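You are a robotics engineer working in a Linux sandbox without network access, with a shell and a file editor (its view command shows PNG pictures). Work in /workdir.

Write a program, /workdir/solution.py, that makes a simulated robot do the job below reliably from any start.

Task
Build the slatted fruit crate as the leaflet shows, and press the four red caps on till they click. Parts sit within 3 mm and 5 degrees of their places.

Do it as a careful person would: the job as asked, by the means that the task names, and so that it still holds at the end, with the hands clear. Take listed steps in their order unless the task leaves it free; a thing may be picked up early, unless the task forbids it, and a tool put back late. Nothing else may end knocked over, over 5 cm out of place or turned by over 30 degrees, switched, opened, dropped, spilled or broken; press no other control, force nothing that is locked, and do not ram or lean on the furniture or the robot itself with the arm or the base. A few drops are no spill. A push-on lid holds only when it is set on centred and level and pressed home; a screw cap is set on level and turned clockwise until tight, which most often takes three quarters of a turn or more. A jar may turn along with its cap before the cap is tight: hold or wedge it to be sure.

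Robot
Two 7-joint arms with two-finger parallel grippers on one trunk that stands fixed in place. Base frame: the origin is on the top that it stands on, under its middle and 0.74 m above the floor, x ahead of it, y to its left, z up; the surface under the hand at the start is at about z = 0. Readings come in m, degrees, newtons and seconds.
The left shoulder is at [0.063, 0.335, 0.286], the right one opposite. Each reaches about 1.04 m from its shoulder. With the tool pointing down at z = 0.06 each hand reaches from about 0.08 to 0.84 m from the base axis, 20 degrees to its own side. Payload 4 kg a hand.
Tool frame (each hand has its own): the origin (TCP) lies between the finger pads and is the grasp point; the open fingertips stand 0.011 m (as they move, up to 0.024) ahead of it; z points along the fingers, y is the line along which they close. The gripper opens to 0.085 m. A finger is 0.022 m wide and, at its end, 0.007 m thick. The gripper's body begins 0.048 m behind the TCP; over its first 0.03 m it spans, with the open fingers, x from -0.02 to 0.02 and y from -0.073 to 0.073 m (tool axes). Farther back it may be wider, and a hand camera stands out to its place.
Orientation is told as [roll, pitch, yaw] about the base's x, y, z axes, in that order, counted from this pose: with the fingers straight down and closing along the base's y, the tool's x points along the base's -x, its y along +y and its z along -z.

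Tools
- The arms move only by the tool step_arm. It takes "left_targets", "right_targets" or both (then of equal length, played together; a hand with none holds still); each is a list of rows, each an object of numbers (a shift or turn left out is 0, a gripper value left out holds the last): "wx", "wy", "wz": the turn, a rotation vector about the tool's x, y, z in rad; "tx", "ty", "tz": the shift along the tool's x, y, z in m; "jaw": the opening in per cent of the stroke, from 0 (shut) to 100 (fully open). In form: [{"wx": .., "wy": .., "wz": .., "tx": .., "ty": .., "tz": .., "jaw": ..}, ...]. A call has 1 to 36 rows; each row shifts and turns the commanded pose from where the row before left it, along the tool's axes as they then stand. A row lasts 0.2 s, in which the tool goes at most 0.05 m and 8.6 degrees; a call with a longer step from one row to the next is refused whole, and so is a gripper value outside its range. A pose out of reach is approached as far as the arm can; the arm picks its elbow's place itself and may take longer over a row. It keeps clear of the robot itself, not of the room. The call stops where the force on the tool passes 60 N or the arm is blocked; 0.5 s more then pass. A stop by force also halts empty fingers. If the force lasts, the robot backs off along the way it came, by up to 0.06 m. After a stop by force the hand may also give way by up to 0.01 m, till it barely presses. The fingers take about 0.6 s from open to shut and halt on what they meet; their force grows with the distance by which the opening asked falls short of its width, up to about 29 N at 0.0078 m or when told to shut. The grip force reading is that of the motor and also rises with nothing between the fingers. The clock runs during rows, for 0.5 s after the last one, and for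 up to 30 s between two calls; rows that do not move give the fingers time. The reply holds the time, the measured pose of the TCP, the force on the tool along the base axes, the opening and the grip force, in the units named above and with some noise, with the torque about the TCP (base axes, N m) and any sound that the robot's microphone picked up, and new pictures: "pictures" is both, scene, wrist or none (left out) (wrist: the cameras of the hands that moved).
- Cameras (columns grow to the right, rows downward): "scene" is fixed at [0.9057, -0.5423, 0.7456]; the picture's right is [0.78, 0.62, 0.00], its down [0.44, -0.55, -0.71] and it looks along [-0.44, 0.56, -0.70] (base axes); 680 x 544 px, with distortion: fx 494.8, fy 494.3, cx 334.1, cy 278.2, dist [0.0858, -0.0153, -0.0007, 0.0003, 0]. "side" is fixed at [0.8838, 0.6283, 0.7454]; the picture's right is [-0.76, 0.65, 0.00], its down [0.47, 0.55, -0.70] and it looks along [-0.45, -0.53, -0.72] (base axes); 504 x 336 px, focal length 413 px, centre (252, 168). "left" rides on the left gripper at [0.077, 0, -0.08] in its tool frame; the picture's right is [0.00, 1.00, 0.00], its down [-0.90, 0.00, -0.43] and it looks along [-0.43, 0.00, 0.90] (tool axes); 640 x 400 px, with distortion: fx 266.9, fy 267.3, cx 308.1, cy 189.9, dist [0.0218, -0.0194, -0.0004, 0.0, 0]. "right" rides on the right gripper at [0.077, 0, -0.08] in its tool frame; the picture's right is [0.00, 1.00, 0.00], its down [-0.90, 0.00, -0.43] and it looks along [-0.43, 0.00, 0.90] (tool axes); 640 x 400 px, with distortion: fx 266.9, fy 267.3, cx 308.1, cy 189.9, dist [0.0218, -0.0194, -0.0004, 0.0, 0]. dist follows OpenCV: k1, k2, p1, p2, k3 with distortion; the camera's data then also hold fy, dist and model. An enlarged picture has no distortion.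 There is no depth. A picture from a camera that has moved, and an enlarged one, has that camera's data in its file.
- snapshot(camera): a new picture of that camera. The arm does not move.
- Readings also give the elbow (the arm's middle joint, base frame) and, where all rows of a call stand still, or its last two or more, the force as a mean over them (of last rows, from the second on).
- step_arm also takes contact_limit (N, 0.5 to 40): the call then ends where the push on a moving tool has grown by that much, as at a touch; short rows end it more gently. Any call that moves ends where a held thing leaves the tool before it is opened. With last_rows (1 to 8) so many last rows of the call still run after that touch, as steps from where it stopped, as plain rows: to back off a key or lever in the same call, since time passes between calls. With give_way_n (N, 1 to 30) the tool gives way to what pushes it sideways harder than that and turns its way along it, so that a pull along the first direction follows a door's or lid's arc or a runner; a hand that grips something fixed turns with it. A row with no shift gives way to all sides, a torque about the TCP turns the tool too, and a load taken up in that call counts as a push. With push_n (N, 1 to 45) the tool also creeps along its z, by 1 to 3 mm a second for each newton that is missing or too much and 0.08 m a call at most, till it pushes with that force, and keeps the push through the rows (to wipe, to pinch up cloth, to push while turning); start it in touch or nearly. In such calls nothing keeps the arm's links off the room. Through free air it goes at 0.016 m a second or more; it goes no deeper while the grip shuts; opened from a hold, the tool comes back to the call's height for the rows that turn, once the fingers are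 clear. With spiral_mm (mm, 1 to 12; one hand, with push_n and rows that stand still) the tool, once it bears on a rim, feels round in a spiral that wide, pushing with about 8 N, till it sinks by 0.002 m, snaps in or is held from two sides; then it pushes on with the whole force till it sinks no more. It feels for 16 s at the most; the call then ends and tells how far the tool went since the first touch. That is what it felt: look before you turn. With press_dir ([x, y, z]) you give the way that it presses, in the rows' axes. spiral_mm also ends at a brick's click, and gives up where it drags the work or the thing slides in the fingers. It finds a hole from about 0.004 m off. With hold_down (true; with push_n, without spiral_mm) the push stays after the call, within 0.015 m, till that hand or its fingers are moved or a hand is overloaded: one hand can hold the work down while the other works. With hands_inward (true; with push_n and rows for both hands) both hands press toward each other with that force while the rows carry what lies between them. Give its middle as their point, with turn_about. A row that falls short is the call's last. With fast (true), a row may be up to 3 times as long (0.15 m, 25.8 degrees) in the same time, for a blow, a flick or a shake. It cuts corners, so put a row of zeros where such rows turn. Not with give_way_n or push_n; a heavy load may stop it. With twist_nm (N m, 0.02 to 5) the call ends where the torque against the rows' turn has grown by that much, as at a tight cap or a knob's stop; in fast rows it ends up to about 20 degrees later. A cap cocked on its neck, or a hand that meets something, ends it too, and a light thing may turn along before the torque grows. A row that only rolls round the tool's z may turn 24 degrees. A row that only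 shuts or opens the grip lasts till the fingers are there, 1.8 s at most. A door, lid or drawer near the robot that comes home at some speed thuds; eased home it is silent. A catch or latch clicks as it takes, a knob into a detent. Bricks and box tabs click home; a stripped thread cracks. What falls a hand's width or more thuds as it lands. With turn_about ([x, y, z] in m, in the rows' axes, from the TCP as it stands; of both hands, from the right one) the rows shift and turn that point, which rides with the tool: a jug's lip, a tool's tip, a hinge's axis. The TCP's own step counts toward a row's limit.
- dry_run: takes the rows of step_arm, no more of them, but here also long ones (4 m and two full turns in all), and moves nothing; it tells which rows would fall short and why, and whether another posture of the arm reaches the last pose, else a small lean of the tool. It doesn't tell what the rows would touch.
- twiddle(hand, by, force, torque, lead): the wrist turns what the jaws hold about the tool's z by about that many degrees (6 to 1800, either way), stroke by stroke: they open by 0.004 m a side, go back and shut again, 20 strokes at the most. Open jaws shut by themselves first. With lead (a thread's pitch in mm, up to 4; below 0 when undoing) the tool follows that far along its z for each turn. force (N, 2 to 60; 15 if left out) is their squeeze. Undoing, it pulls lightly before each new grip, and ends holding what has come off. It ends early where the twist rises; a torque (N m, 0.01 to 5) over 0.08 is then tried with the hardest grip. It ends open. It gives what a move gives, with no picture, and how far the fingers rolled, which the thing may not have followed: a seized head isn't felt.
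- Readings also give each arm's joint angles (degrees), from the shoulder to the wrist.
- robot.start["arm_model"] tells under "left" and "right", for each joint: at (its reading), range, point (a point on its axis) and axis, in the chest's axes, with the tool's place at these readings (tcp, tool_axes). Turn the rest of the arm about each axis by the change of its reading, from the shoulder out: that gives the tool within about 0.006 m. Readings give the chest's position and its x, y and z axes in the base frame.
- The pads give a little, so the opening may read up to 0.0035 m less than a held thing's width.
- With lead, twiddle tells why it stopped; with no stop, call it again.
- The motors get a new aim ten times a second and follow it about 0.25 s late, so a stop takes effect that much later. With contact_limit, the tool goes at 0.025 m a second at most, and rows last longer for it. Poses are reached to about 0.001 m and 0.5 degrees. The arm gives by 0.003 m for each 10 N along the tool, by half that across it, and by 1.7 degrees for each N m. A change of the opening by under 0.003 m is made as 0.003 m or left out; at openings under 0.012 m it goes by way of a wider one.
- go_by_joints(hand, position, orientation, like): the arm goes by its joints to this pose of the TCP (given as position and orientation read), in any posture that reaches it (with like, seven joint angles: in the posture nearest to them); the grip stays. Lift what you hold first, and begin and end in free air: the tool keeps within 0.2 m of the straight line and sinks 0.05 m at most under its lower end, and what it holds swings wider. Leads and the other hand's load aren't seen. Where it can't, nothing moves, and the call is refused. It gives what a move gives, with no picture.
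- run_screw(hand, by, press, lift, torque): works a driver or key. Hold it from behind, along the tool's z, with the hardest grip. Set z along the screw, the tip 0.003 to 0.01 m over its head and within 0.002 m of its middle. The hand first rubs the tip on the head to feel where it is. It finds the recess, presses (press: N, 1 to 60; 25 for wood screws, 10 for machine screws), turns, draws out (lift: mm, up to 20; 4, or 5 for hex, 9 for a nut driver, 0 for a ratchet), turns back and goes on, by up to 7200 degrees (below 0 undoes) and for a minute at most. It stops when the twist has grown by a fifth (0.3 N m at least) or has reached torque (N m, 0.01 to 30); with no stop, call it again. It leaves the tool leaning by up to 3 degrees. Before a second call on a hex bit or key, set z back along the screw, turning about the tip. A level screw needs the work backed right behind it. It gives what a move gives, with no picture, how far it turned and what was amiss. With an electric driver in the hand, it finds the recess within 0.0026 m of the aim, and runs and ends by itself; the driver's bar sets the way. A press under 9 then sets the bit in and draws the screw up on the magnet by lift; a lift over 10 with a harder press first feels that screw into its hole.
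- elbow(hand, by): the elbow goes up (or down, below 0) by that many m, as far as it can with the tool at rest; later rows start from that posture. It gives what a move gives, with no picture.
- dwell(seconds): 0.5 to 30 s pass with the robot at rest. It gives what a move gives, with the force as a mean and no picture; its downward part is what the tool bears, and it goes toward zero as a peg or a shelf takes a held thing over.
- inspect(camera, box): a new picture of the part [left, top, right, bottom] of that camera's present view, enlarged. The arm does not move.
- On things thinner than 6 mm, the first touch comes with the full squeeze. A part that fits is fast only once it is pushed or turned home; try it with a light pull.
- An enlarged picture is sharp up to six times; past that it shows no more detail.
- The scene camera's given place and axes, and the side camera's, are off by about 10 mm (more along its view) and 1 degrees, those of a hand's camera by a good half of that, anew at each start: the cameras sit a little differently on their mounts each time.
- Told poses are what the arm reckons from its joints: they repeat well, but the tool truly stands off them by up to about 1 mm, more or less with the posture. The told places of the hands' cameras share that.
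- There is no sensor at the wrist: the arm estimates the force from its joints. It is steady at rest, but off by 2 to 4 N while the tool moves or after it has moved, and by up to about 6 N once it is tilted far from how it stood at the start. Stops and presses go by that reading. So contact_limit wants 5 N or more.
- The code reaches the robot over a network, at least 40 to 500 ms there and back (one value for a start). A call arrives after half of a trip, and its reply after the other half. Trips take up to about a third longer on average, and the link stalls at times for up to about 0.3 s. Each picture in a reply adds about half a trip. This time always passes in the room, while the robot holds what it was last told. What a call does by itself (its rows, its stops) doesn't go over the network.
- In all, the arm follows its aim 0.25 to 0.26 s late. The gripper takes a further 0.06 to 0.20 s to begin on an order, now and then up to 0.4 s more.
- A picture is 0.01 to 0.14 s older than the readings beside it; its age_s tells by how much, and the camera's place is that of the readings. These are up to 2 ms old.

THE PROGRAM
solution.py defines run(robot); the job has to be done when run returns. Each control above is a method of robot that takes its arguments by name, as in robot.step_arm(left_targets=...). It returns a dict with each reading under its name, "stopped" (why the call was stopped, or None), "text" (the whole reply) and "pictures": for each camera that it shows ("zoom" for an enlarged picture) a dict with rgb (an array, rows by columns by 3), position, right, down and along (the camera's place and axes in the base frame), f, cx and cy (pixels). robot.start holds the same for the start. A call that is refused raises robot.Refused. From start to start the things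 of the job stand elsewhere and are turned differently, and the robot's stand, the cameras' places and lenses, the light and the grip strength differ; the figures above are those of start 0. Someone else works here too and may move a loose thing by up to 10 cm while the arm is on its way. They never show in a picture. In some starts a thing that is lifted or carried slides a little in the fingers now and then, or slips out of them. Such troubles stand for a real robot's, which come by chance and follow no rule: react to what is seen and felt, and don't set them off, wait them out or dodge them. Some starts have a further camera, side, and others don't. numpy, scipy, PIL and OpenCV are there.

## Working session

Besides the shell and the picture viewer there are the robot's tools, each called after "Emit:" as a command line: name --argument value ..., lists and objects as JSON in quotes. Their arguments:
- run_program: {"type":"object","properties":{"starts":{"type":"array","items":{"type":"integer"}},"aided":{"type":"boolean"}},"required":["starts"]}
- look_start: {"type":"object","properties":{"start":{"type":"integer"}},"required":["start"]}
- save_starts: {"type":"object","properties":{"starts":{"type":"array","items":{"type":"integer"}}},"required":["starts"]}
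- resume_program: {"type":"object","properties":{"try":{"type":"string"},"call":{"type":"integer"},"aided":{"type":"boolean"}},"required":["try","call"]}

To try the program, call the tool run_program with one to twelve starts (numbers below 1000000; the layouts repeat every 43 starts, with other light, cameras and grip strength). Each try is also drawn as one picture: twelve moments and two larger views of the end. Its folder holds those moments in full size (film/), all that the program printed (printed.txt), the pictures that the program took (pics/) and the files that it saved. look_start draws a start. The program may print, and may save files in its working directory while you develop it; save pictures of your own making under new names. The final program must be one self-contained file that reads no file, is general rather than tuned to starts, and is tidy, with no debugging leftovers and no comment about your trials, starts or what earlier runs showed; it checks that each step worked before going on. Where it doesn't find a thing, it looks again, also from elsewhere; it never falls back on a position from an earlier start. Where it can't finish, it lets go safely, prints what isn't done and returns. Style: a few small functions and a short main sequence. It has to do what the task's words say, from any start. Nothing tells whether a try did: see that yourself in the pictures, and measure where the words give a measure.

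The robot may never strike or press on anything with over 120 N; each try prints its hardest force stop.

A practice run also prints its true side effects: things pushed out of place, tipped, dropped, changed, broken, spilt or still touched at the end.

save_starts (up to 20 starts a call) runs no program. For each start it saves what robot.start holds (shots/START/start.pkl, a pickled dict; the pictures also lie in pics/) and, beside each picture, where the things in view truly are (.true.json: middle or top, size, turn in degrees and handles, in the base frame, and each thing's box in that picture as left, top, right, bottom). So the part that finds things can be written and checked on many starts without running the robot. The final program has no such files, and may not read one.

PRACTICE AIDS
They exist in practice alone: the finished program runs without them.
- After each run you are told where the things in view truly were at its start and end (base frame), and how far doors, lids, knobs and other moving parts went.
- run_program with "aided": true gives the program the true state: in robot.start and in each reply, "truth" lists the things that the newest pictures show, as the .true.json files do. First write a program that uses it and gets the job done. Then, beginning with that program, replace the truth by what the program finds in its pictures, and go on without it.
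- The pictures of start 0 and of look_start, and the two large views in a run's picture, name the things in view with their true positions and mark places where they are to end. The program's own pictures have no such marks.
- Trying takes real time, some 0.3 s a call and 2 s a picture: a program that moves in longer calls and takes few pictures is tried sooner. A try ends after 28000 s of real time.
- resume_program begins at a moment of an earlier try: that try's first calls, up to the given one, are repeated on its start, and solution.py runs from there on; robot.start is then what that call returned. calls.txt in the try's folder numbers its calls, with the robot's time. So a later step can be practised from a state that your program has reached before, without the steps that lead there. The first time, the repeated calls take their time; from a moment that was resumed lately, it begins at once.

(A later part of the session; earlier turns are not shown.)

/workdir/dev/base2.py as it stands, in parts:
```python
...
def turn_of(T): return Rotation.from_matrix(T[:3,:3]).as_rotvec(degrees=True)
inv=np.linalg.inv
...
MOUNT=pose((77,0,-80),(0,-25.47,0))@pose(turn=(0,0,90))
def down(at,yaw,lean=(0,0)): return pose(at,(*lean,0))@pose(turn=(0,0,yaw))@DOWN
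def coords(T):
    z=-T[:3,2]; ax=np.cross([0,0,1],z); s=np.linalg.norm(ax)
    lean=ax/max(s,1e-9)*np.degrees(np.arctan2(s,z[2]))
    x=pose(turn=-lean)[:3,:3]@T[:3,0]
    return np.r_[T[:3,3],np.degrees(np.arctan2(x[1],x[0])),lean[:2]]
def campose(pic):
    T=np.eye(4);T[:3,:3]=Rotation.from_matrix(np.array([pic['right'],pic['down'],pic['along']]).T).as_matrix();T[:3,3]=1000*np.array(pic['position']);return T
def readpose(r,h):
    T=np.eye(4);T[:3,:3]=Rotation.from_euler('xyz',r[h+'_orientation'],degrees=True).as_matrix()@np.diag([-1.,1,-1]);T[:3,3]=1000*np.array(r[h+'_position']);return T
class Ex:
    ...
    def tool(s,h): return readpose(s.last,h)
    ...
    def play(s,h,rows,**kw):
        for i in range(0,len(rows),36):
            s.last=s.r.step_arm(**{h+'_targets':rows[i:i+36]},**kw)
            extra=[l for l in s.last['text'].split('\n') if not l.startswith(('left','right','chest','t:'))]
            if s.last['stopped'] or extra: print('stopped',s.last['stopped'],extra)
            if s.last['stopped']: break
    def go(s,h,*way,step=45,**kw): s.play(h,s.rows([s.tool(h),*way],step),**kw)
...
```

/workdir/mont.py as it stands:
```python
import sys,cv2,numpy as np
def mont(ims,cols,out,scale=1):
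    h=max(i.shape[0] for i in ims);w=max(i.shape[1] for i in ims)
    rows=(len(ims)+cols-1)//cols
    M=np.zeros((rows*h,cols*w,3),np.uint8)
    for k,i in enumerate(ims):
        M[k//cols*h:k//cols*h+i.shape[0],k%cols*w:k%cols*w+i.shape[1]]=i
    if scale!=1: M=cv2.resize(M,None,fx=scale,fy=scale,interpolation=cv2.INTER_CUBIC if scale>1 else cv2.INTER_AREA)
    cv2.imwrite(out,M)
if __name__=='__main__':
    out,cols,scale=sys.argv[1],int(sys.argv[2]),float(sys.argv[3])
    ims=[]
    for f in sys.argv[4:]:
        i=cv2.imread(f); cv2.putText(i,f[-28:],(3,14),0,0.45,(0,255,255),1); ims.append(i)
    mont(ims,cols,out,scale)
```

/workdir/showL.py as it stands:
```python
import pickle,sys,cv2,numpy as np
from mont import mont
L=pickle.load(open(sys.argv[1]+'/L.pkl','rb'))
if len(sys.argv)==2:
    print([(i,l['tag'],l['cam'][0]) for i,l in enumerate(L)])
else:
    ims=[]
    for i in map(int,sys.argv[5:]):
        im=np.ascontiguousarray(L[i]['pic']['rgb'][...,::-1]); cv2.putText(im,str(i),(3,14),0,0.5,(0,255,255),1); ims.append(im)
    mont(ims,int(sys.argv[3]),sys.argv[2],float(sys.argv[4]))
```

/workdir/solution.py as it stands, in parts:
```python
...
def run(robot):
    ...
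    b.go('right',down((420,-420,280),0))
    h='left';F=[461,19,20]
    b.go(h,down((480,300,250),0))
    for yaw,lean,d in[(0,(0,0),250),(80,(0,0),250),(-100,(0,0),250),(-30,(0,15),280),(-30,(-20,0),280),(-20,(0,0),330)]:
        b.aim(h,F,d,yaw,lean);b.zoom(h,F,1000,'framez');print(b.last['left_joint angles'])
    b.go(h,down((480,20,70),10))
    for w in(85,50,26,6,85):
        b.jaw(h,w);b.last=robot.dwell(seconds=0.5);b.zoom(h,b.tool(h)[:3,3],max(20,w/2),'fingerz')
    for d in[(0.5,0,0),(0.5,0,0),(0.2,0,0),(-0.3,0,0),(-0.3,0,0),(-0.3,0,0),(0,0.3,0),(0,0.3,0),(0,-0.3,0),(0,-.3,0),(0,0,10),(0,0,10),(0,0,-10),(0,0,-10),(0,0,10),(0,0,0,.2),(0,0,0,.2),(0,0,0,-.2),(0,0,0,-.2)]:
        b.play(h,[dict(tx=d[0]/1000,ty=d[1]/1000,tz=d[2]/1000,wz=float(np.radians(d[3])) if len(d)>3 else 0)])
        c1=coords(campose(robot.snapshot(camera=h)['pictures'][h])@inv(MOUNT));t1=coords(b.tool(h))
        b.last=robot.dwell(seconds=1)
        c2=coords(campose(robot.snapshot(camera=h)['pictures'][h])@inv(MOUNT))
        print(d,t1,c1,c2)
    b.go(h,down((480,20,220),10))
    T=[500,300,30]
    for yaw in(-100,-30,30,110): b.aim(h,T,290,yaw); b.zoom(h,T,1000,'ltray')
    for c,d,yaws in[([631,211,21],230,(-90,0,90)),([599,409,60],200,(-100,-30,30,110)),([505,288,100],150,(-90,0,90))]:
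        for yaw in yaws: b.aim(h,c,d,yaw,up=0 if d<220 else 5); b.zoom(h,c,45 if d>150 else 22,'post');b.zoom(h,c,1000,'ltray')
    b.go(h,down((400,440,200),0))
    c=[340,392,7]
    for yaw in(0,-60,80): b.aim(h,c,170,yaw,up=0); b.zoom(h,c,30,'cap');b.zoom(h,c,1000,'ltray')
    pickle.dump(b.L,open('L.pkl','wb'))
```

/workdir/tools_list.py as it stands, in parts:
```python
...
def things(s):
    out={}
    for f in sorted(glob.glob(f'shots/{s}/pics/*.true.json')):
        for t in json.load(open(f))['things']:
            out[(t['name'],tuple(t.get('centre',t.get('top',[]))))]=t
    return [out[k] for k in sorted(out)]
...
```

```bash
cd /workdir; python3 - <<'E'
s=open('dev/base2.py').read()
s=s.replace("np.degrees(np.arctan2(x[1],x[0])),lean","(np.degrees(np.arctan2(x[1],x[0]))+165)%360-165,lean")
old=open('dev/base2.py').read()
open('dev/base2.py','w').write(s)
t=open('solution.py').read()[len(old):]
a=t.index("    for d in[(0.5,0,0)");b=t.index("    b.go(h,down((480,20,220),10))")
t=t[:a]+'''    tot=np.zeros(6);Q=[]
    c0=campose(robot.snapshot(camera=h)['pictures'][h])@inv(MOUNT)
    for d in [(0.2,0,0)]*7+[(-.2,0,0)]*5+[(0,.25,0)]*5+[(0,0,-5),(0.2,0,5),(0,0,-5),(0.2,0,5),(0,0.2,-5),(0,0,5),(0,0,-5.3),(0,0,5.6)]+[(0,0,0,0,0,.1)]*7+[(0,0,0,0,0,-.1)]*4+[(0,0,0,0,2,0),(0,0,0,0,-2,0),(0,0,0,0,2,.1),(0,0,0,0,-2,0),(0,0,0,0,2,.1),(0,0,0,0,-2,0)]:
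        d=np.r_[d,0,0,0][:6];tot+=d
        b.play(h,[dict(zip(('tx','ty','tz','wx','wy','wz'),map(float,[*d[:3]/1000,*np.radians(d[3:])])))])
        c=inv(c0)@campose(robot.snapshot(camera=h)['pictures'][h])@inv(MOUNT)
        print(tot,c[:3,3],turn_of(c),coords(b.tool(h)))
'''+t[b:]
open('solution.py','w').write(s+t)
E
```

```text
(no output)
```

Emit:
run_program --starts '[0]' --aided true

```text
start 0: the program ran to its end; ended at 187 s after 192 calls; force stops 0; side effects: none; picture: runs/006_start0/film.png
truly, at the start (base frame, m): crate bottom frame middle [0.461, 0.019, 0.01], turned 100.0 degrees; floor slat middle [0.573, -0.356, 0.02], turned 90.0 degrees; corner post middle [0.631, 0.211, 0.021], turned -5.0 degrees; long side slat middle [0.46, -0.275, 0.028], turned 90.0 degrees; green end slat middle [0.46, 0.28, 0.028], turned 90.0 degrees; floor slat middle [0.573, -0.302, 0.02], turned 90.0 degrees; corner post middle [0.505, 0.288, 0.06], turned -84.0 degrees; long side slat middle [0.425, -0.275, 0.028], turned 90.0 degrees; green end slat middle [0.425, 0.28, 0.028], turned 90.0 degrees; floor slat middle [0.573, -0.248, 0.02], turned 90.0 degrees; corner post middle [0.599, 0.409, 0.052], turned -133.0 degrees; long side slat middle [0.39, -0.275, 0.028], turned 90.0 degrees; green end slat middle [0.39, 0.28, 0.028], turned 90.0 degrees; floor slat middle [0.573, -0.194, 0.02], turned 90.0 degrees; corner post middle [0.546, 0.391, 0.052], turned -179.0 degrees; long side slat middle [0.355, -0.275, 0.028], turned 90.0 degrees
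truly, at the end (base frame, m): crate bottom frame middle [0.461, 0.019, 0.01], turned 100.0 degrees; floor slat middle [0.573, -0.356, 0.02], turned 90.0 degrees; corner post middle [0.631, 0.211, 0.021], turned -5.0 degrees; long side slat middle [0.46, -0.275, 0.028], turned 90.0 degrees; green end slat middle [0.46, 0.28, 0.028], turned 90.0 degrees; floor slat middle [0.573, -0.302, 0.02], turned 90.0 degrees; corner post middle [0.505, 0.288, 0.06], turned -84.0 degrees; long side slat middle [0.425, -0.275, 0.028], turned 90.0 degrees; green end slat middle [0.425, 0.28, 0.028], turned 90.0 degrees; floor slat middle [0.573, -0.248, 0.02], turned 90.0 degrees; corner post middle [0.599, 0.409, 0.052], turned -133.0 degrees; long side slat middle [0.39, -0.275, 0.028], turned 90.0 degrees; green end slat middle [0.39, 0.28, 0.028], turned 90.0 degrees; floor slat middle [0.573, -0.194, 0.02], turned 90.0 degrees; corner post middle [0.546, 0.391, 0.052], turned -179.0 degrees; long side slat middle [0.355, -0.275, 0.028], turned 90.0 degrees
.   0.  ] [ 0.85  0.86 -0.02] [ 0.01 -0.01 -0.01] [480.2   18.6   69.6   10.1   -0.04   0.2 ]
[ 0.8   1.45 -5.    0.    0.    0.  ] [ 0.76  0.96 -5.37] [-0.02  0.02  0.02] [480.3   18.3   75.    10.    -0.13   0.18]
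[0.8  1.45 0.   0.   0.   0.  ] [ 0.77  1.27 -0.22] [-0.01 -0.01  0.01] [480.5   18.3   69.8   10.1   -0.04   0.2 ]
[ 0.8   1.45 -5.3   0.    0.    0.  ] [ 0.84  1.13 -5.87] [-0.05  0.02  0.01] [480.6   18.2   75.4   10.1   -0.13   0.18]
[0.8  1.45 0.3  0.   0.   0.  ] [ 0.55  1.06 -0.06] [ 0.03 -0.05  0.02] [480.2   18.4   69.2   10.    -0.05   0.3 ]
[0.8  1.45 0.3  0.   0.   0.1 ] [ 0.5   1.07 -0.02] [ 0.01 -0.01  0.02] [480.2   18.4   69.3   10.    -0.13   0.18]
[0.8  1.45 0.3  0.   0.   0.2 ] [0.5  1.07 0.08] [ 0.01 -0.01  0.02] [480.2   18.4   69.3   10.    -0.13   0.18]
[0.8  1.45 0.3  0.   0.   0.3 ] [0.5  1.07 0.08] [ 0.01 -0.01  0.02] [480.2   18.4   69.3   10.    -0.13   0.18]
[0.8  1.45 0.3  0.   0.   0.4 ] [0.71 1.18 0.01] [-0.02  0.01  0.51] [480.2   18.4   69.3    9.5   -0.13   0.18]
[0.8  1.45 0.3  0.   0.   0.5 ] [0.7  1.18 0.01] [-0.01  0.01  0.51] [480.2   18.4   69.3    9.5   -0.13   0.18]
[0.8  1.45 0.3  0.   0.   0.6 ] [0.7  1.18 0.01] [-0.01  0.01  0.51] [480.2   18.4   69.3    9.5   -0.13   0.18]
[0.8  1.45 0.3  0.   0.   0.7 ] [0.71 1.19 0.01] [-0.01  0.01  0.5 ] [480.2   18.4   69.3    9.5   -0.13   0.18]
[0.8  1.45 0.3  0.   0.   0.6 ] [0.7  1.18 0.01] [-0.01  0.01  0.51] [480.2   18.4   69.3    9.5   -0.13   0.18]
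[0.8  1.45 0.3  0.   0.   0.5 ] [0.72 1.09 0.01] [-0.01  0.01  0.5 ] [480.2   18.4   69.3    9.5   -0.13   0.18]
[0.8  1.45 0.3  0.   0.   0.4 ] [0.7  1.18 0.01] [-0.01  0.01  0.51] [480.2   18.4   69.3    9.5   -0.13   0.18]
[0.8  1.45 0.3  0.   0.   0.3 ] [0.72 1.09 0.01] [-0.01  0.01  0.5 ] [480.2   18.4   69.3    9.5   -0.13   0.18]
[0.8  1.45 0.3  0.   2.   0.3 ] [0.81 0.91 0.21] [0.01 2.13 0.47] [480.4   18.8   69.     9.6    0.32  -1.87]
[0.8  1.45 0.3  0.   0.   0.3 ] [0.49 0.71 0.08] [-0.09  0.13  0.44] [479.8   18.7   69.3    9.6   -0.12   0.08]
[0.8  1.45 0.3  0.   2.   0.4 ] [ 1.09  1.6  -0.32] [0.17 1.72 0.43] [480.7   18.1   69.7    9.6    0.35  -1.46]
[0.8  1.45 0.3  0.   0.   0.4 ] [ 1.53  1.18 -0.46] [ 0.06 -0.12  0.49] [481.    18.3   70.     9.6   -0.05   0.3 ]
[0.8  1.45 0.3  0.   2.   0.5 ] [ 1.03  0.78 -0.47] [-0.09  1.68  0.48] [480.6   18.7   69.9    9.6    0.15  -1.5 ]
[0.8  1.45 0.3  0.   0.   0.5 ] [ 1.35  1.03 -0.36] [ 0.07 -0.12  0.49] [480.9   18.3   69.9    9.6   -0.05   0.3 ]
```

```bash
cd /workdir; R=$(ls -d runs/* | tail -1); echo $R; head -30 $R/printed.txt
```

```text
runs/006_start0
cpu 0.04418488100000001
[17.2, 11.6, 38.7, 100.9, -8.1, 70.2, 23.8]
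dict_keys(['stopped', 'text', '2.81 times; it has an f, cx and cy of its own', 'truth', 'pictures'])
[49.0, 31.2, 15.9, 88.6, -9.6, 61.3, -30.6]
[60.1, 36.9, 35.0, 83.6, -21.8, 66.4, -101.8]
[30.0, 32.6, -9.4, 86.2, 5.6, 61.7, 59.4]
[32.3, 45.2, 4.8, 58.5, -10.6, 89.8, 2.9]
[17.5, 22.1, -1.7, 104.2, -24.2, 49.3, 26.1]
[46.6, 28.9, 14.7, 77.0, -7.3, 74.8, -11.5]
[0.2 0.  0.  0.  0.  0. ] [-0.  0. -0.] [-0. -0.  0.] [479.3   19.2   69.3   10.1   -0.13   0.18]
[0.4 0.  0.  0.  0.  0. ] [ 0.  0. -0.] [-0.  0.  0.] [479.3   19.2   69.3   10.1   -0.13   0.18]
[0.6 0.  0.  0.  0.  0. ] [ 0.84 -0.66  0.11] [-0.02  0.01  0.01] [480.2   19.9   69.3   10.1   -0.13   0.18]
[0.8 0.  0.  0.  0.  0. ] [ 0.82 -0.58  0.11] [-0.01  0.01  0.02] [480.1   19.8   69.3   10.1   -0.13   0.18]
[1. 0. 0. 0. 0. 0.] [ 0.82 -0.58  0.11] [-0.01  0.01  0.02] [480.1   19.8   69.3   10.1   -0.13   0.18]
[1.2 0.  0.  0.  0.  0. ] [ 0.82 -0.58  0.11] [-0.01  0.01  0.02] [480.1   19.8   69.3   10.1   -0.13   0.18]
[1.4 0.  0.  0.  0.  0. ] [ 0.82 -0.58  0.11] [-0.01  0.01  0.02] [480.1   19.8   69.3   10.1   -0.13   0.18]
[1.2 0.  0.  0.  0.  0. ] [ 0.82 -0.58  0.11] [-0.01  0.01  0.02] [480.1   19.8   69.3   10.1   -0.13   0.18]
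[1. 0. 0. 0. 0. 0.] [ 0.82 -0.58  0.11] [-0.01  0.01  0.02] [480.1   19.8   69.3   10.1   -0.13   0.18]
[0.8 0.  0.  0.  0.  0. ] [ 0.82 -0.58  0.11] [-0.01  0.01  0.02] [480.1   19.8   69.3   10.1   -0.13   0.18]
[0.6 0.  0.  0.  0.  0. ] [ 0.82 -0.57  0.11] [-0.01  0.01  0.02] [480.1   19.8   69.3   10.1   -0.13   0.18]
[0.4 0.  0.  0.  0.  0. ] [ 0.82 -0.58  0.11] [-0.01  0.01  0.02] [480.1   19.8   69.3   10.1   -0.13   0.18]
[0.4  0.25 0.   0.   0.   0.  ] [ 0.82 -0.58  0.11] [-0.01  0.01  0.02] [480.1   19.8   69.3   10.1   -0.13   0.18]
[0.4 0.5 0.  0.  0.  0. ] [ 0.82 -0.58  0.11] [-0.01  0.01  0.02] [480.1   19.8   69.3   10.1   -0.13   0.18]
[0.4  0.75 0.   0.   0.   0.  ] [0.47 0.84 0.11] [0.01 0.01 0.03] [480.1   18.4   69.5   10.    -0.13   0.18]
[0.4 1.  0.  0.  0.  0. ] [0.48 0.77 0.11] [0.   0.01 0.02] [480.1   18.6   69.5   10.1   -0.13   0.18]
[0.4  1.25 0.   0.   0.   0.  ] [0.48 0.77 0.11] [-0.    0.01  0.02] [480.1   18.6   69.5   10.    -0.13   0.18]
[ 0.4   1.25 -5.    0.    0.    0.  ] [ 0.59  0.93 -5.05] [-0.02  0.04  0.01] [480.1   18.4   74.3   10.    -0.13   0.18]
[0.6  1.25 0.   0.   0.   0.  ] [ 0.45  0.77 -0.12] [ 0.02 -0.02 -0.01] [480.1   18.5   69.8   10.1   -0.04   0.2 ]
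[ 0.6   1.25 -5.    0.    0.    0.  ] [ 0.38  0.91 -5.46] [-0.05  0.03  0.03] [480.2   18.4   74.9   10.    -0.13   0.18]
[0.8  1.25 0.   0.   0.   0.  ] [ 0.85  0.86 -0.02] [ 0.01 -0.01 -0.01] [480.2   18.6   69.6   10.1   -0.04   0.2 ]
```

```bash
cd /workdir; python3 showL.py runs/006_start0 v/a.png 3 1 0 1 2; python3 showL.py runs/006_start0 v/b.png 3 0.9 15 20 26 28 34 38
```

```text
(no output)
```

View /workdir/v/a.png

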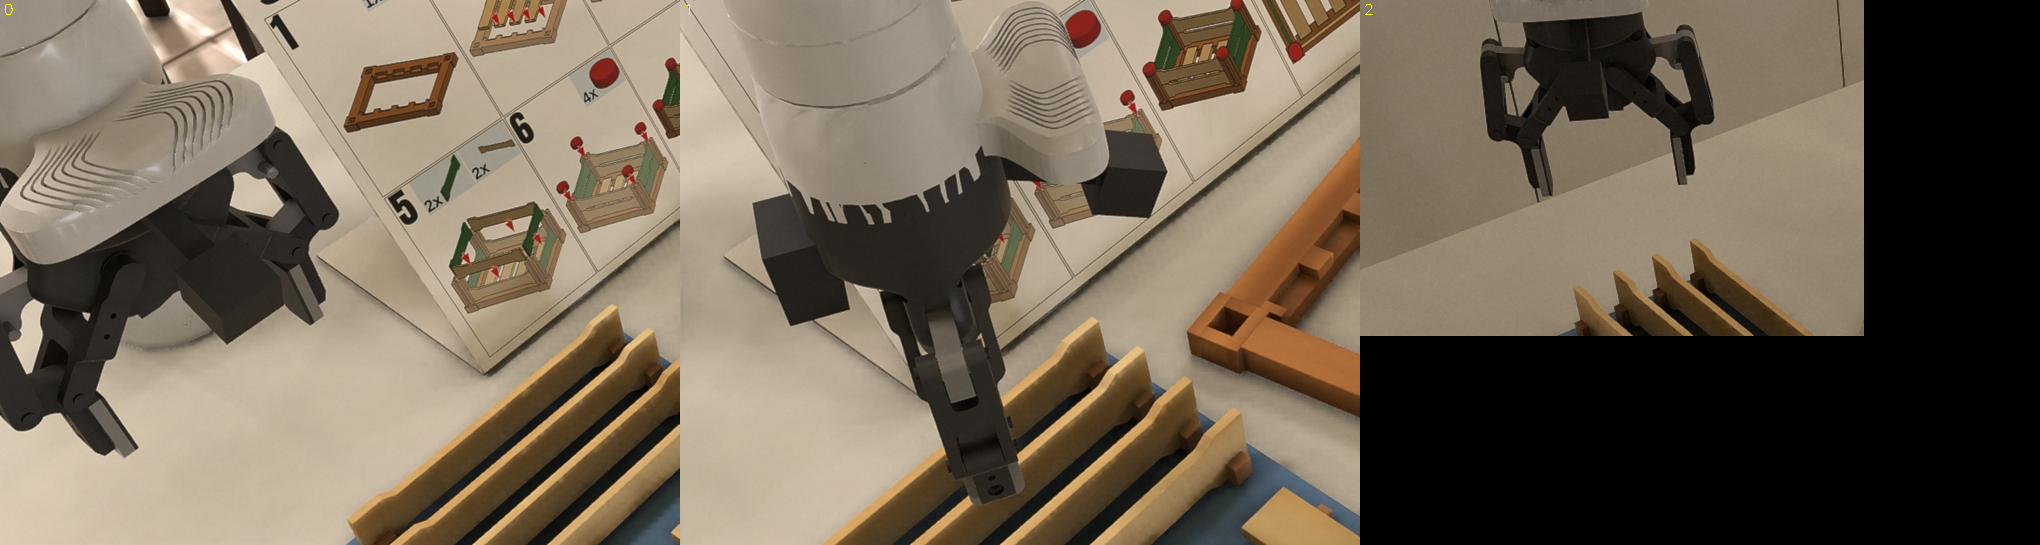

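View /workdir/v/b.png

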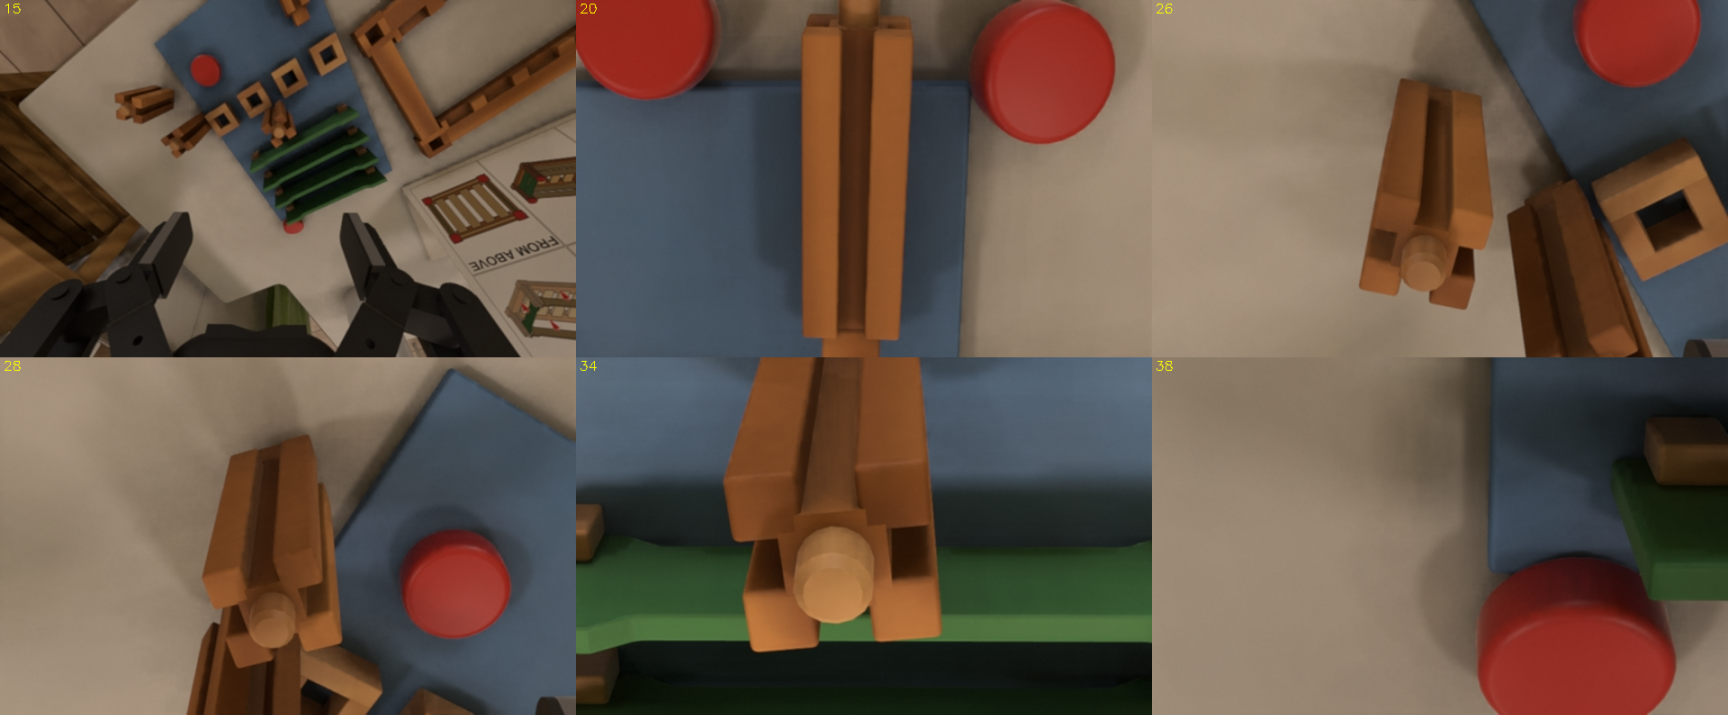

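```bash
cd /workdir; python3 - <<'E'
import pickle,numpy as np,cv2
from mont import mont
ims=[];W=[]
for cam in('right','left'):
  for wb in(0,1):
    H=np.zeros((450,450))
    for s in range(30):
        d=pickle.load(open(f'shots/{s}/start.pkl','rb'));c=d['pictures'][cam]
        im=cv2.GaussianBlur(c['rgb'].astype(np.float32),(0,0),1)
        v,u=np.mgrid[:400,:640]
        ray=((u-c['cx'])/c['f'])[...,None]*c['right']+((v-c['cy'])/c['f'])[...,None]*c['down']+c['along']
        P=c['position']-ray*(c['position'][2]/ray[...,2:])
        y0=d['right_position'][1]
        m=(P[...,0]>.33)&(P[...,0]<.68)&(abs(P[...,1]-y0)<.45)&(v<280)
        px=im[m]+4
        sat=1-px.min(1)/px.max(1)
        g=px[(sat<.38)&(px.mean(1)>np.percentile(px.mean(1),50))]
        w=np.median(g,0)
        if wb: px=px/w;W.append(w)
        L=np.log(px);a=L[:,0]-L[:,1];b=L[:,1]-L[:,2]
        H+=np.histogram2d(b,a,450,[[-1,2],[-1,2]])[0]
    I=cv2.applyColorMap((np.log1p(H)/np.log1p(H.max())*255).astype(np.uint8),cv2.COLORMAP_JET)
    for k in np.arange(-1,2,.5):
        p=int((k+1)*150);I[p,::3]=255;I[::3,p]=255
    ims.append(I)
mont(ims,4,'v/a.png')
W=np.array(W);print(W.min(0),W.max(0),np.log(W[:,0]/W[:,1]).round(2),np.log(W[:,1]/W[:,2]).round(2))
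E
```

```text
[136.87776  124.540985 102.664665] [223.42282 209.58649 184.73703] [ 0.13  0.04  0.08  0.11  0.04  0.04  0.03  0.06  0.02  0.05  0.05  0.09
  0.    0.03  0.06  0.07  0.06  0.11  0.04 -0.03  0.06  0.07  0.07  0.07
  0.12  0.04  0.03  0.02  0.09  0.07  0.13  0.04  0.07  0.03  0.06  0.02
  0.02  0.11  0.05  0.08  0.06  0.1   0.05  0.05  0.1   0.07  0.07  0.04
  0.03  0.03  0.09  0.05  0.08  0.09  0.1   0.12  0.02  0.07  0.05  0.1 ] [0.17 0.14 0.16 0.15 0.09 0.12 0.13 0.13 0.12 0.15 0.12 0.15 0.1  0.12
 0.17 0.11 0.15 0.12 0.13 0.06 0.11 0.11 0.18 0.14 0.2  0.12 0.08 0.14
 0.16 0.15 0.19 0.14 0.15 0.07 0.08 0.11 0.11 0.18 0.13 0.17 0.12 0.17
 0.12 0.15 0.18 0.13 0.14 0.11 0.11 0.09 0.19 0.12 0.2  0.15 0.16 0.13
 0.07 0.16 0.13 0.2 ]
```

View /workdir/v/a.png

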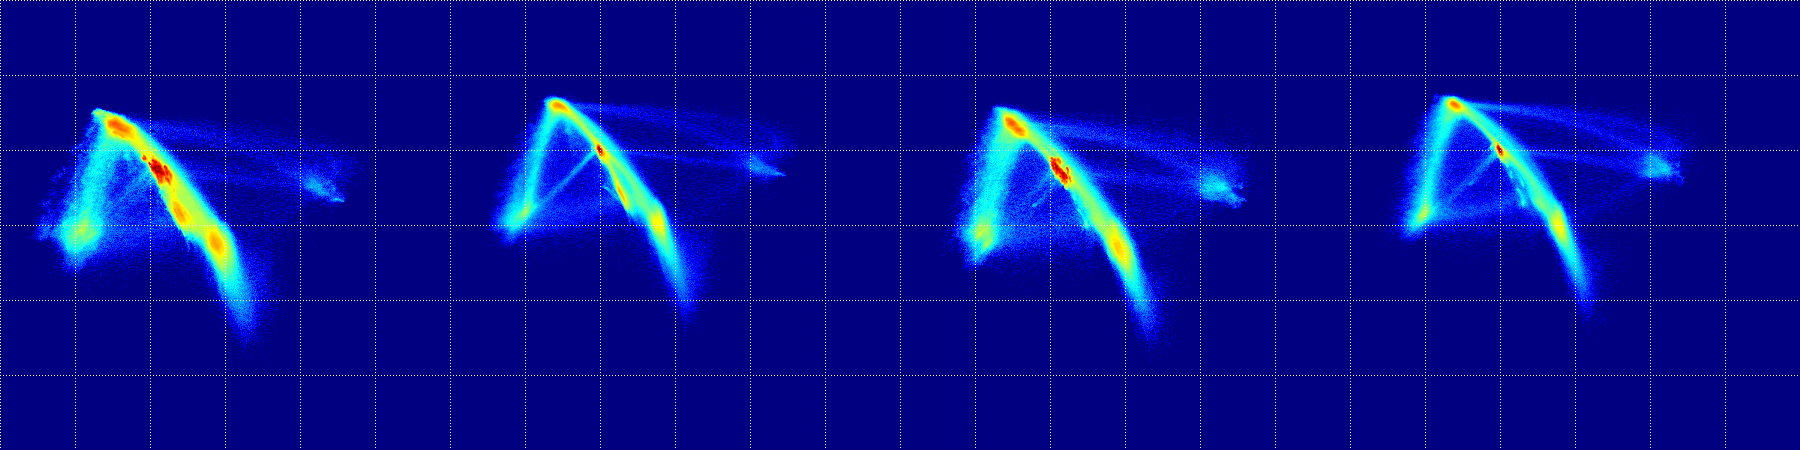

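```bash
mkdir -p /workdir/src; cd /workdir; cat > src/10_geometry.py <<'E'
"""Builds the slatted fruit crate. Lengths are in mm, angles in degrees, poses are 4 x 4 matrices.

Every part is a model made of boxes and discs. The models are found and measured in the pictures of
the hand cameras; a part in the hand is lined up with its seat in one and the same view.
"""
from itertools import combinations, product

import cv2
import numpy as np
from numpy.linalg import inv, norm
from scipy import ndimage
from scipy.spatial.transform import Rotation


# ---------------------------------------------------------------- poses

def pose(at=(0, 0, 0), turn=(0, 0, 0)):
    result = np.eye(4)
    result[:3, :3] = Rotation.from_rotvec(np.array(turn, float), degrees=True).as_matrix()
    result[:3, 3] = at
    return result


def turned(x=0, y=0, z=0):
    return pose(turn=(x, y, z))


def raised(place, by):
    return pose((0, 0, by)) @ place


def twist(place):
    """The shift and the rotation vector of a pose."""
    return np.r_[place[:3, 3], Rotation.from_matrix(place[:3, :3]).as_rotvec(degrees=True)]


def apply(place, points):
    return np.asarray(points) @ place[:3, :3].T + place[:3, 3]


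def unit(vectors):
    return vectors / np.maximum(norm(vectors, axis=-1, keepdims=True), 1e-9)


def dot(a, b):
    return (a * b).sum(-1)


def grid(*axes):
    return np.stack(np.meshgrid(*axes, indexing="ij"), -1).reshape(-1, len(axes))


def hanging(at, yaw=0, lean=(0, 0)):
    """A tool pose with the fingers down, the camera toward yaw, and then leant about base x and y."""
    return pose(at, (*lean, 0)) @ turned(z=yaw) @ turned(x=180)


E
cat > src/20_shapes.py <<'E'
# ---------------------------------------------------------------- models

def box(x, y, z):
    """A box from its three spans; a single number is a span about zero."""
    return np.array([s if isinstance(s, tuple) else (-s / 2, s / 2) for s in (x, y, z)], float).T


def mirrored(axes, *boxes):
    signs = product(*[(1, -1) if axis in axes else (1,) for axis in "xyz"])
    return list(np.unique([np.sort(b * s, axis=0) + 0.0 for s in signs for b in boxes], axis=0))


def socket(x, y, outer, inner, z):
    o, i = outer / 2, inner / 2
    return [b + (x, y, 0) for b in mirrored("xy", box((i, o), outer, z), box(inner, (i, o), z))]


def gap(boxes, points):
    """How far each point is from the nearest of the boxes; below zero within one."""
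    least = np.full(points.shape[:-1], np.inf)
    for low, high in boxes:
        least = np.minimum(least, np.maximum(low - points, points - high).max(-1))
    return least


def box_edges(boxes, step):
    """Points on the outer edges of a union of boxes, each with the normals of its two faces."""
    edges = []
    for b, (i, j), (si, sj) in product(boxes, combinations(range(3), 2), product((0, 1), repeat=2)):
        k = 3 - i - j
        count = max(2, round((b[1, k] - b[0, k]) / step))
        points = np.zeros((count, 3))
        points[:, i], points[:, j] = b[si, i], b[sj, j]
        points[:, k] = np.linspace(*b[:, k], 2 * count + 1)[1::2]
        m, n = np.eye(3)[i] * (2 * si - 1), np.eye(3)[j] * (2 * sj - 1)
        outer = np.all([gap(boxes, points + 0.1 * d) > 0 for d in (m + n, m - n, n - m)], 0)
        edges += [(p, m, n) for p in points[outer]]
    return edges


def disc_edges(radius, low, high):
    edges, up = [], np.array([0, 0, 1.0])
    for angle in range(0, 360, 8):
        before, out, after = (turned(z=angle + d)[:3, 0] for d in (-4, 0, 4))
        edges += [(out * radius + up * high, out, up), (out * radius + up * low, out, -up)]
        edges += [(out * radius + up * z, before, after) for z in np.arange(low + 2, high - 2, 2)]
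    return edges


class Shape:
    def __init__(self, name, colour, boxes=(), disc=None, step=3, bevel=0.5, alike=((0, 0, 0),)):
        self.name, self.colour, self.bevel = name, colour, bevel
        self.alike = [turned(*t) for t in alike]
        edges = box_edges(boxes, step)
        if disc:
            edges += disc_edges(*disc)
            boxes = [*boxes, *(box(*2 * disc[0] * turned(z=a)[:2, 0], disc[1:]) for a in (15, 35, 55, 75))]
        self.boxes, self.edges = np.array(boxes), np.array(edges)
        self.points = self.edges[:, 0]
        self.bounds = np.array([self.points.min(0), self.points.max(0)])
        self.corners = grid(*self.bounds.T)


class Thing:
    def __init__(self, shape, place):
        self.shape, self.pose = shape, place

    @property
    def at(self):
        return self.pose[:3, 3]

    @property
    def corners(self):
        return apply(self.pose, self.shape.corners)

    def gap(self, points):
        return gap(self.shape.boxes, apply(inv(self.pose), points))

    def hides(self, eye, points):
        """Which of the points this thing covers when they are seen from the eye."""
        eye, points = apply(inv(self.pose), eye), apply(inv(self.pose), points)
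        pace = 1 / (points - eye + 1e-9)

        def crosses(boxes, pace):
            a, b = ((boxes[:, k, :, None] - eye[:, None]) * pace.T for k in (0, 1))
            enter, leave = np.minimum(a, b).max(1), np.maximum(a, b).min(1)
            return ((enter < leave) & (enter < 1) & (enter > 0)).any(0)

        hidden = crosses(self.shape.bounds[None], pace)
        if hidden.any():
            hidden[hidden] = crosses(self.shape.boxes, pace[hidden])
        return hidden


E
cat > src/30_vision.py <<'E'
# ---------------------------------------------------------------- measuring in pictures

# Colours as log(red / green) and log(green / blue) against the table top, lit and shaded.
HUES = {"table": [(0, 0), (0.14, 0.06), (-0.03, 0.1)], "blue": [(-0.28, -0.3), (-0.4, -0.15)],
        "green": [(-0.5, 0.43)], "pale": [(0.13, 0.28), (0.2, 0.45), (0.25, 0.65)],
        "brown": [(0.36, 0.42), (0.45, 0.65), (0.55, 0.95)], "red": [(1.0, 0.1)]}
COLOURS = list(HUES) + ["black"]


def table_colour(rgb):
    pixels = rgb[:240].reshape(-1, 3) + 4.0
    plain = (pixels.min(1) > 0.62 * pixels.max(1)) & (pixels.sum(1) > np.median(pixels.sum(1)))
    return np.median(pixels[plain], 0)


class View:
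    """An undistorted picture, its camera's pose, a colour label per pixel and the hands in it."""

    def __init__(self, picture, place, white, hands):
        self.pose, self.hands = place, hands
        self.f, self.centre = picture["f"], np.array([picture["cx"], picture["cy"]])
        self.image = ((picture["rgb"] + 4.0) / white).astype(np.float32)
        self.size = np.array(self.image.shape[1::-1])
        smooth = cv2.GaussianBlur(self.image, (0, 0), 0.9)
        red, green, blue = np.log(smooth).transpose(2, 0, 1)
        off = [np.min([(red - green - a) ** 2 + 0.5 * (green - blue - b) ** 2 for a, b in hues], 0)
               for hues in HUES.values()]
        self.labels = np.argmin(off, 0).astype(np.uint8)
        self.labels[(smooth.max(2) < 0.4) & (self.labels == 0)] = COLOURS.index("black")

    @property
    def eye(self):
        return self.pose[:3, 3]

    def project(self, points):
        local = apply(inv(self.pose), points)
        return self.f * local[..., :2] / np.maximum(local[..., 2:], 1) + self.centre

    def shows(self, points, others=()):
        pixels = self.project(points)
        seen = ((pixels > 3) & (pixels < self.size - 4)).all(-1)
        for thing in (*self.hands, *others):
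            if seen.any():
                seen[seen] = ~thing.hides(self.eye, points[seen])
        return seen

    def label_at(self, pixels):
        u, v = np.moveaxis(np.clip(np.rint(pixels), 0, self.size - 1).astype(int), -1, 0)
        return self.labels[v, u]


def visible_edges(view, thing, others):
    """The thing's edge points that the view shows: place, way across the edge, and whether on the outline."""
    shape, turn = thing.shape, thing.pose[:3, :3]
    points, m, n = apply(thing.pose, shape.points), shape.edges[:, 1] @ turn.T, shape.edges[:, 2] @ turn.T
    ray = unit(view.eye - points)
    facing = (dot(m, ray) > 0.03).astype(int) + (dot(n, ray) > 0.03)
    keep = (facing == 1) | ((facing == 2) & (dot(m, n) < 0.5))
    keep[keep] = view.shows((points + 0.25 * (m + n))[keep], {thing, *others})
    points, m, n, ray, outline = points[keep], m[keep], n[keep], ray[keep], facing[keep] == 1
    across = unit(np.cross(np.cross(m, n), ray))
    across *= np.where(dot(across, m + n) < 0, -1, 1)[:, None]
    core = points - shape.bevel * (m + n) / (1 + dot(m, n))[:, None]
    return core + shape.bevel * np.where(outline[:, None], across, unit(m + n)), across, outline


class Scan:
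    """The colour steps that a view shows within some reach (mm) across a thing's edges."""

    def __init__(self, view, thing, others, reach):
        self.points, self.across, self.outline = visible_edges(view, thing, others)
        self.offsets = self.strength = np.zeros((0, 1))
        pixels = view.project(self.points)
        normal = unit((self.across @ view.pose[:3, :3])[:, :2])
        self.scale = dot(view.project(self.points + 0.1 * self.across) - pixels, normal) * 10
        if not len(pixels):
            return
        half = int(min(reach * np.median(self.scale), 90)) + 6
        line = pixels[:, None] + np.arange(-half, half + 1)[:, None] * normal[:, None]
        along = normal[:, None, ::-1] * (1, -1) * np.clip(0.3 * self.scale, 0.6, 3)[:, None, None]
        profile = np.mean([cv2.remap(view.image, (line + k * along).astype(np.float32), None, cv2.INTER_LINEAR,
                                     borderMode=cv2.BORDER_REPLICATE) for k in range(-2, 3)], 0)
        slope = norm(ndimage.gaussian_filter1d(profile, 1.2, 1, order=1), axis=2)
        before, here, after = slope[:, 2:-4], slope[:, 3:-3], slope[:, 4:-2]
        contrast = (here / (norm(profile[:, 3:-3], axis=2) + 0.15)) ** 2
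        own = (view.label_at(line) == COLOURS.index(thing.shape.colour)).astype(float)
        inner, outer = own[:, :-6], own[:, 6:]
        fitting = np.where(self.outline[:, None], inner * (1 - 0.6 * outer), 0.4 * np.maximum(inner, outer))
        strength = ((here > before) & (here >= after)) * contrast / (contrast + 0.02 ** 2) * (0.04 + fitting)
        between = np.clip(0.5 * (before - after) / np.minimum(before - 2 * here + after, -1e-9), -1, 1)
        offsets = (np.arange(3 - half, half - 2) + between) / self.scale[:, None]
        best = np.argsort(-strength, axis=1)[:, :5]
        self.offsets, self.strength = (np.take_along_axis(a, best, 1) for a in (offsets, strength))

    def levers(self, about):
        """How far each edge point moves across its edge for a shift and turn in the given axes."""
        across = self.across @ about[:3, :3]
        return np.c_[across, np.radians(np.cross(apply(inv(about), self.points), across))]

    def match(self, moved, spread):
        """For each edge point, the offset of the likeliest step and its weight."""
        spread = np.hypot(spread, 0.7 / self.scale)
        weights = self.strength * np.exp(-0.5 * ((self.offsets - moved[:, None]) / spread[:, None]) ** 2)
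        best = np.arange(len(weights)), weights.argmax(1)
        return self.offsets[best], weights[best], spread


def solve(scans, levers, off, doubt, spreads):
    """The change of some unknowns, which are off their expected values, that lays the edges on the steps."""
    change, prior = np.zeros(len(doubt)), 1 / np.square(doubt)
    for spread in spreads:
        normal, pull = np.diag(prior), -prior * off
        for scan, lever in zip(scans, levers):
            offset, weight, width = scan.match(lever @ change, spread)
            weighted = lever.T * weight / width ** 2
            normal, pull = normal + weighted @ lever, pull + weighted @ offset
        change = np.linalg.solve(normal, pull)
    return change


def narrowing(reach):
    """Rounds of ever narrower spreads, from the reach down to a fraction of a millimetre."""
    rounds = 2 if reach <= 2 else 3 if reach <= 5 else 4
    return np.geomspace(reach / 2, 0.15, 4 * rounds).reshape(rounds, 4)


def fit(thing, views, others=(), reach=4, doubt=(5, 5, 5, 5, 5, 5), axes=None):
    """Moves the thing onto its edges; doubt is how unsure its shift and turn are in the given axes."""
    start = about = pose(thing.at) if axes is None else axes
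    for spreads in narrowing(reach):
        scans = [Scan(view, thing, others, 2 * spreads[0]) for view in views]
        change = solve(scans, [s.levers(about) for s in scans], twist(inv(start) @ about), doubt, spreads)
        step = about @ pose(change[:3], change[3:]) @ inv(about)
        thing.pose, about = step @ thing.pose, step @ about
    return agreement(thing, views, others)


def agreement(thing, views, others=(), spread=0.5):
    """The share of the thing's visible outline that the views show where it is expected."""
    found = []
    for view in views:
        scan = Scan(view, thing, others, 2 * spread)
        found += list(scan.match(np.zeros(len(scan.points)), spread)[1][scan.outline] > 0.12)
    return sum(found) / (len(found) + 2)


E
cat > dev/meas.py <<'E'
import pickle,sys,time
for f in('10_geometry','20_shapes','30_vision'): exec(open(f'/workdir/src/{f}.py').read())
sys.path.insert(0,'/workdir')
from mont import mont
np.set_printoptions(precision=2,suppress=True,linewidth=200)
MOUNT=pose((77,0,-80),(0,-25.47,0))@turned(z=90)
def campose(pic):
    T=np.eye(4);T[:3,:3]=Rotation.from_matrix(np.array([pic['right'],pic['down'],pic['along']]).T).as_matrix();T[:3,3]=1000*np.array(pic['position']);return T
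def readpose(r,h):
    T=np.eye(4);T[:3,:3]=Rotation.from_euler('xyz',r[h+'_orientation'],degrees=True).as_matrix()@np.diag([-1.,1,-1]);T[:3,3]=1000*np.array(r[h+'_position']);return T
def tip(w): return np.sqrt(57.5**2-(w/2-5.7)**2)-33
def gripper(w):
    y,t=w/2,tip(w)
    return Shape('hand','black',mirrored('y',box(24,(y-.5,y+8),(t-38,t+1)),box(18,(y+7,y+15),(t-45,t-8)),box(40,(y+1,y+15),(t-70,t-37)),box(28,(y,y+33),(t-70,t-41)),box(40,146,(-90,-52))),step=50)
def load(run,h,idx,mount):
    L=pickle.load(open(f'/workdir/runs/{run}/L.pkl','rb'));st=pickle.load(open('/workdir/shots/0/start.pkl','rb'))
    out=[]
    for i in idx:
        l=L[i];tool=campose(l['pic'])@inv(MOUNT);w=l['read'][h+'_width']*1000
        v=View(l['pic'],tool@mount,table_colour(st['pictures'][h]['rgb']),[Thing(gripper(w),tool)])
        v.tool=tool;v.read=readpose(l['read'],h);v.rgb=l['pic']['rgb'];v.w=w;v.i=i;out.append(v)
    return out
def overlay(v,things,s=2,others=()):
    im=cv2.resize(np.ascontiguousarray(v.rgb[...,::-1]),None,fx=s,fy=s,interpolation=cv2.INTER_CUBIC)
    for t in things:
        sc=Scan(v,t,[*things,*others],1)
        if not len(sc.points): continue
        ok=sc.match(np.zeros(len(sc.points)),.5)[1]>.12
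        for p,o in zip(v.project(sc.points),ok): cv2.circle(im,tuple(np.rint(((p+.5)*s-.5)*16).astype(int)),14,(0,255,0) if o else (255,0,255),-1,cv2.LINE_AA,4)
    return im
def faces(things,views,others=(),spreads=(1.5,1,.7,.5,.35,.25,.2),sym='xy',vd=(.3,.3,.3,.05,.05,.05)):
    "offsets of each face plane, with free thing poses and per-view slack"
    keys={};scans=[];raw=[]
    for ti,t in enumerate(things):
      for vi,v in enumerate(views):
        sc=Scan(v,t,[*things,*others],2*spreads[0])
        if not len(sc.points): continue
        loc=apply(inv(t.pose),sc.points);ac=sc.across@t.pose[:3,:3]
        from scipy.spatial import cKDTree
        e=t.shape.edges[cKDTree(t.shape.points).query(loc)[1]];ent=[]
        for r,(p,m,n) in enumerate(e):
            for q in((m,n) if m@n<.5 else (m,)):
                a=np.argmax(abs(q))
                if abs(q[a])<.9999 or (not t.shape.name.startswith('post') and len(t.shape.boxes)==4 and t.shape.colour=='red' and a<2): k=('r',round(np.hypot(*p[:2]),1),1);sg=1
                else:
                    f=np.sign(p[a]) if 'xyz'[a] in sym else 1
                    sg=q[a]*f;k=('xyz'[a],round(p[a]*f,2),int(sg))
                ent.append((r,keys.setdefault(k,len(keys)),ac[r]@q*sg))
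        scans.append(sc);raw.append((ti,vi,ent))
    K=len(keys);N=K+6*len(things)+6*len(views);lev=[]
    for sc,(ti,vi,ent) in zip(scans,raw):
        J=np.zeros((len(sc.points),N))
        for r,k,x in ent: J[r,k]+=x
        J[:,K+6*ti:K+6*ti+6]=sc.levers(things[ti].pose);o=K+6*len(things)+6*vi;J[:,o:o+6]=-sc.levers(views[vi].pose);lev.append(J)
    ch=solve(scans,lev,np.zeros(N),np.r_[np.ones(K)*1,np.ones(6*len(things))*.5,np.tile(vd,len(views))],np.repeat(spreads,2))
    W=sum((J[:,:K]**2).T@sc.match(J@ch,.25)[1] for sc,J in zip(scans,lev))
    print('  '.join(f"{k[0]}{k[1]}{'+' if k[2]>0 else '-'}>{k[1]+ch[i]:.2f}({W[i]:.0f})" for k,i in sorted(keys.items()) if W[i]>.5))
def calib(fr,views,mount,reach=12):
    for spreads in [*narrowing(reach),*narrowing(2)]:
        spreads=np.maximum(spreads,.3)
        for v in views: v.pose=v.tool@mount
        scans=[Scan(v,fr,(),2*spreads[0]) for v in views];ab=pose(fr.at)
        lev=[np.c_[s.levers(ab),-s.levers(v.pose)] for s,v in zip(scans,views)]
        ch=solve(scans,lev,np.zeros(12),np.r_[[9,9,9,3,3,5],[6,6,6,1,1,1]],spreads)
        fr.pose=ab@pose(ch[:3],ch[3:6])@inv(ab)@fr.pose;mount=mount@pose(ch[6:9],ch[9:])
    for v in views: v.pose=v.tool@mount
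    return mount
E
cat > dev/m1.py <<'E'
exec(open('/workdir/dev/meas.py').read())
FR=Shape('frame','brown',mirrored('xy',*socket(114,86,36,18,(0,20)),box((105,123),(77,95),(0,4)),box(192,(76,101),(0,20)),box(192,(62,76),(0,12)),box(14,(62,76),(12,20)),box((41,55),(62,76),(12,20)),box((89,96),(62,76),(12,20)),box((100,128),136,(0,20))),step=4)
M={}
for h,run,idx in(('right','004_start0',range(1,14,2)),('left','006_start0',range(3,9))):
    V=load(run,h,idx,MOUNT);fr=Thing(FR,pose((461,19,0),(0,0,100)))
    t=time.time();m=calib(fr,V,MOUNT);print(time.time()-t,twist(inv(MOUNT)@m),twist(fr.pose));M[h]=m
    for v in V:
        f=Thing(FR,fr.pose);a=fit(f,[v],reach=2);print(round(a,2),twist(inv(fr.pose)@f.pose),(v.tool-v.read)[:3,3])
    if h=='right': V+=load(run,h,range(24,34),m);ims=[overlay(V[i],[fr],1.5) for i in(1,9)]
    faces([fr],V)
mont(ims,2,'/workdir/v/a.png');pickle.dump(M,open('/workdir/dev/M.pkl','wb'))
E
python3 dev/m1.py
```

```text
0.20035314559936523 [-1.25 -0.46 -5.77  0.22 -0.16  1.  ] [462.26  19.02   0.01   0.06   0.09  98.95]
0.76 [ 0.26 -0.05  0.41  0.2   0.19  0.01] [ 0.96 -0.14  0.05]
0.76 [-0.17 -0.07 -0.45 -0.23 -0.45  0.  ] [ 1.31  0.04 -0.28]
0.78 [-0.75  0.04 -0.64 -0.08  0.13 -0.03] [ 0.89  0.22 -0.06]
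0.78 [ 0.71  0.07  0.36 -0.67  0.16  0.06] [ 1.08  0.21 -0.  ]
0.74 [-0.25  0.2  -0.14 -0.3  -0.01 -0.02] [1.09 0.03 0.04]
0.8 [-0.16 -0.18  0.16  0.22 -0.31  0.12] [1.12 0.06 0.14]
0.75 [ 0.59  0.23 -0.66 -0.27  0.5  -0.05] [ 0.95  0.02 -0.22]
x7.0+>8.36(72)  x41.0->41.76(67)  x55.0+>58.40(60)  x89.0->91.74(58)  x96.0->98.07(35)  x96.0+>98.40(54)  x100.0->102.18(637)  x105.0+>106.78(58)  x123.0->123.64(48)  x128.0+>128.22(393)  x132.0+>132.28(218)  y62.0->62.07(1181)  y68.0->70.02(52)  y76.0->75.85(238)  y77.0+>78.80(51)  y95.0->95.54(46)  y101.0+>100.33(733)  y104.0+>104.20(230)  z0.0->0.16(148)  z12.0+>11.82(19)  z20.0+>20.02(534)
0.16530728340148926 [  6.68  -3.61 -12.49  -0.34  -0.77  -0.04] [460.91  17.82  -0.7   -0.01  -0.18  99.56]
0.73 [ 0.03 -0.04  0.24  0.01  0.02  0.03] [-0.12 -0.48  0.43]
0.74 [-0.53  0.11 -0.95  0.18  0.4   0.03] [-0.28 -0.66  0.53]
0.73 [ 0.85  0.03 -1.11 -0.27 -0.24  0.05] [ 0.1  -0.55  0.41]
0.76 [ 0.15 -0.36  0.78 -0.27  0.18  0.11] [-0.   -0.61  0.77]
0.79 [ 0.31 -0.04  0.15 -0.04  0.45  0.09] [ 0.   -0.19  0.47]
0.86 [-0.32 -0.12  0.06 -0.2  -0.51 -0.07] [-0.11 -0.54  0.25]
x7.0+>8.42(44)  x41.0->41.65(46)  x55.0+>58.36(45)  x89.0->91.46(40)  x96.0->97.78(19)  x96.0+>97.91(30)  x100.0->101.78(442)  x105.0+>106.94(34)  x123.0->123.16(31)  x128.0+>127.94(272)  x132.0+>132.00(136)  y62.0->61.95(626)  y68.0->69.69(27)  y76.0->75.64(136)  y77.0+>78.94(28)  y95.0->95.05(27)  y101.0+>100.03(425)  y104.0+>103.88(137)  z0.0->0.74(92)  z12.0+>12.21(12)  z20.0+>20.19(298)
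```

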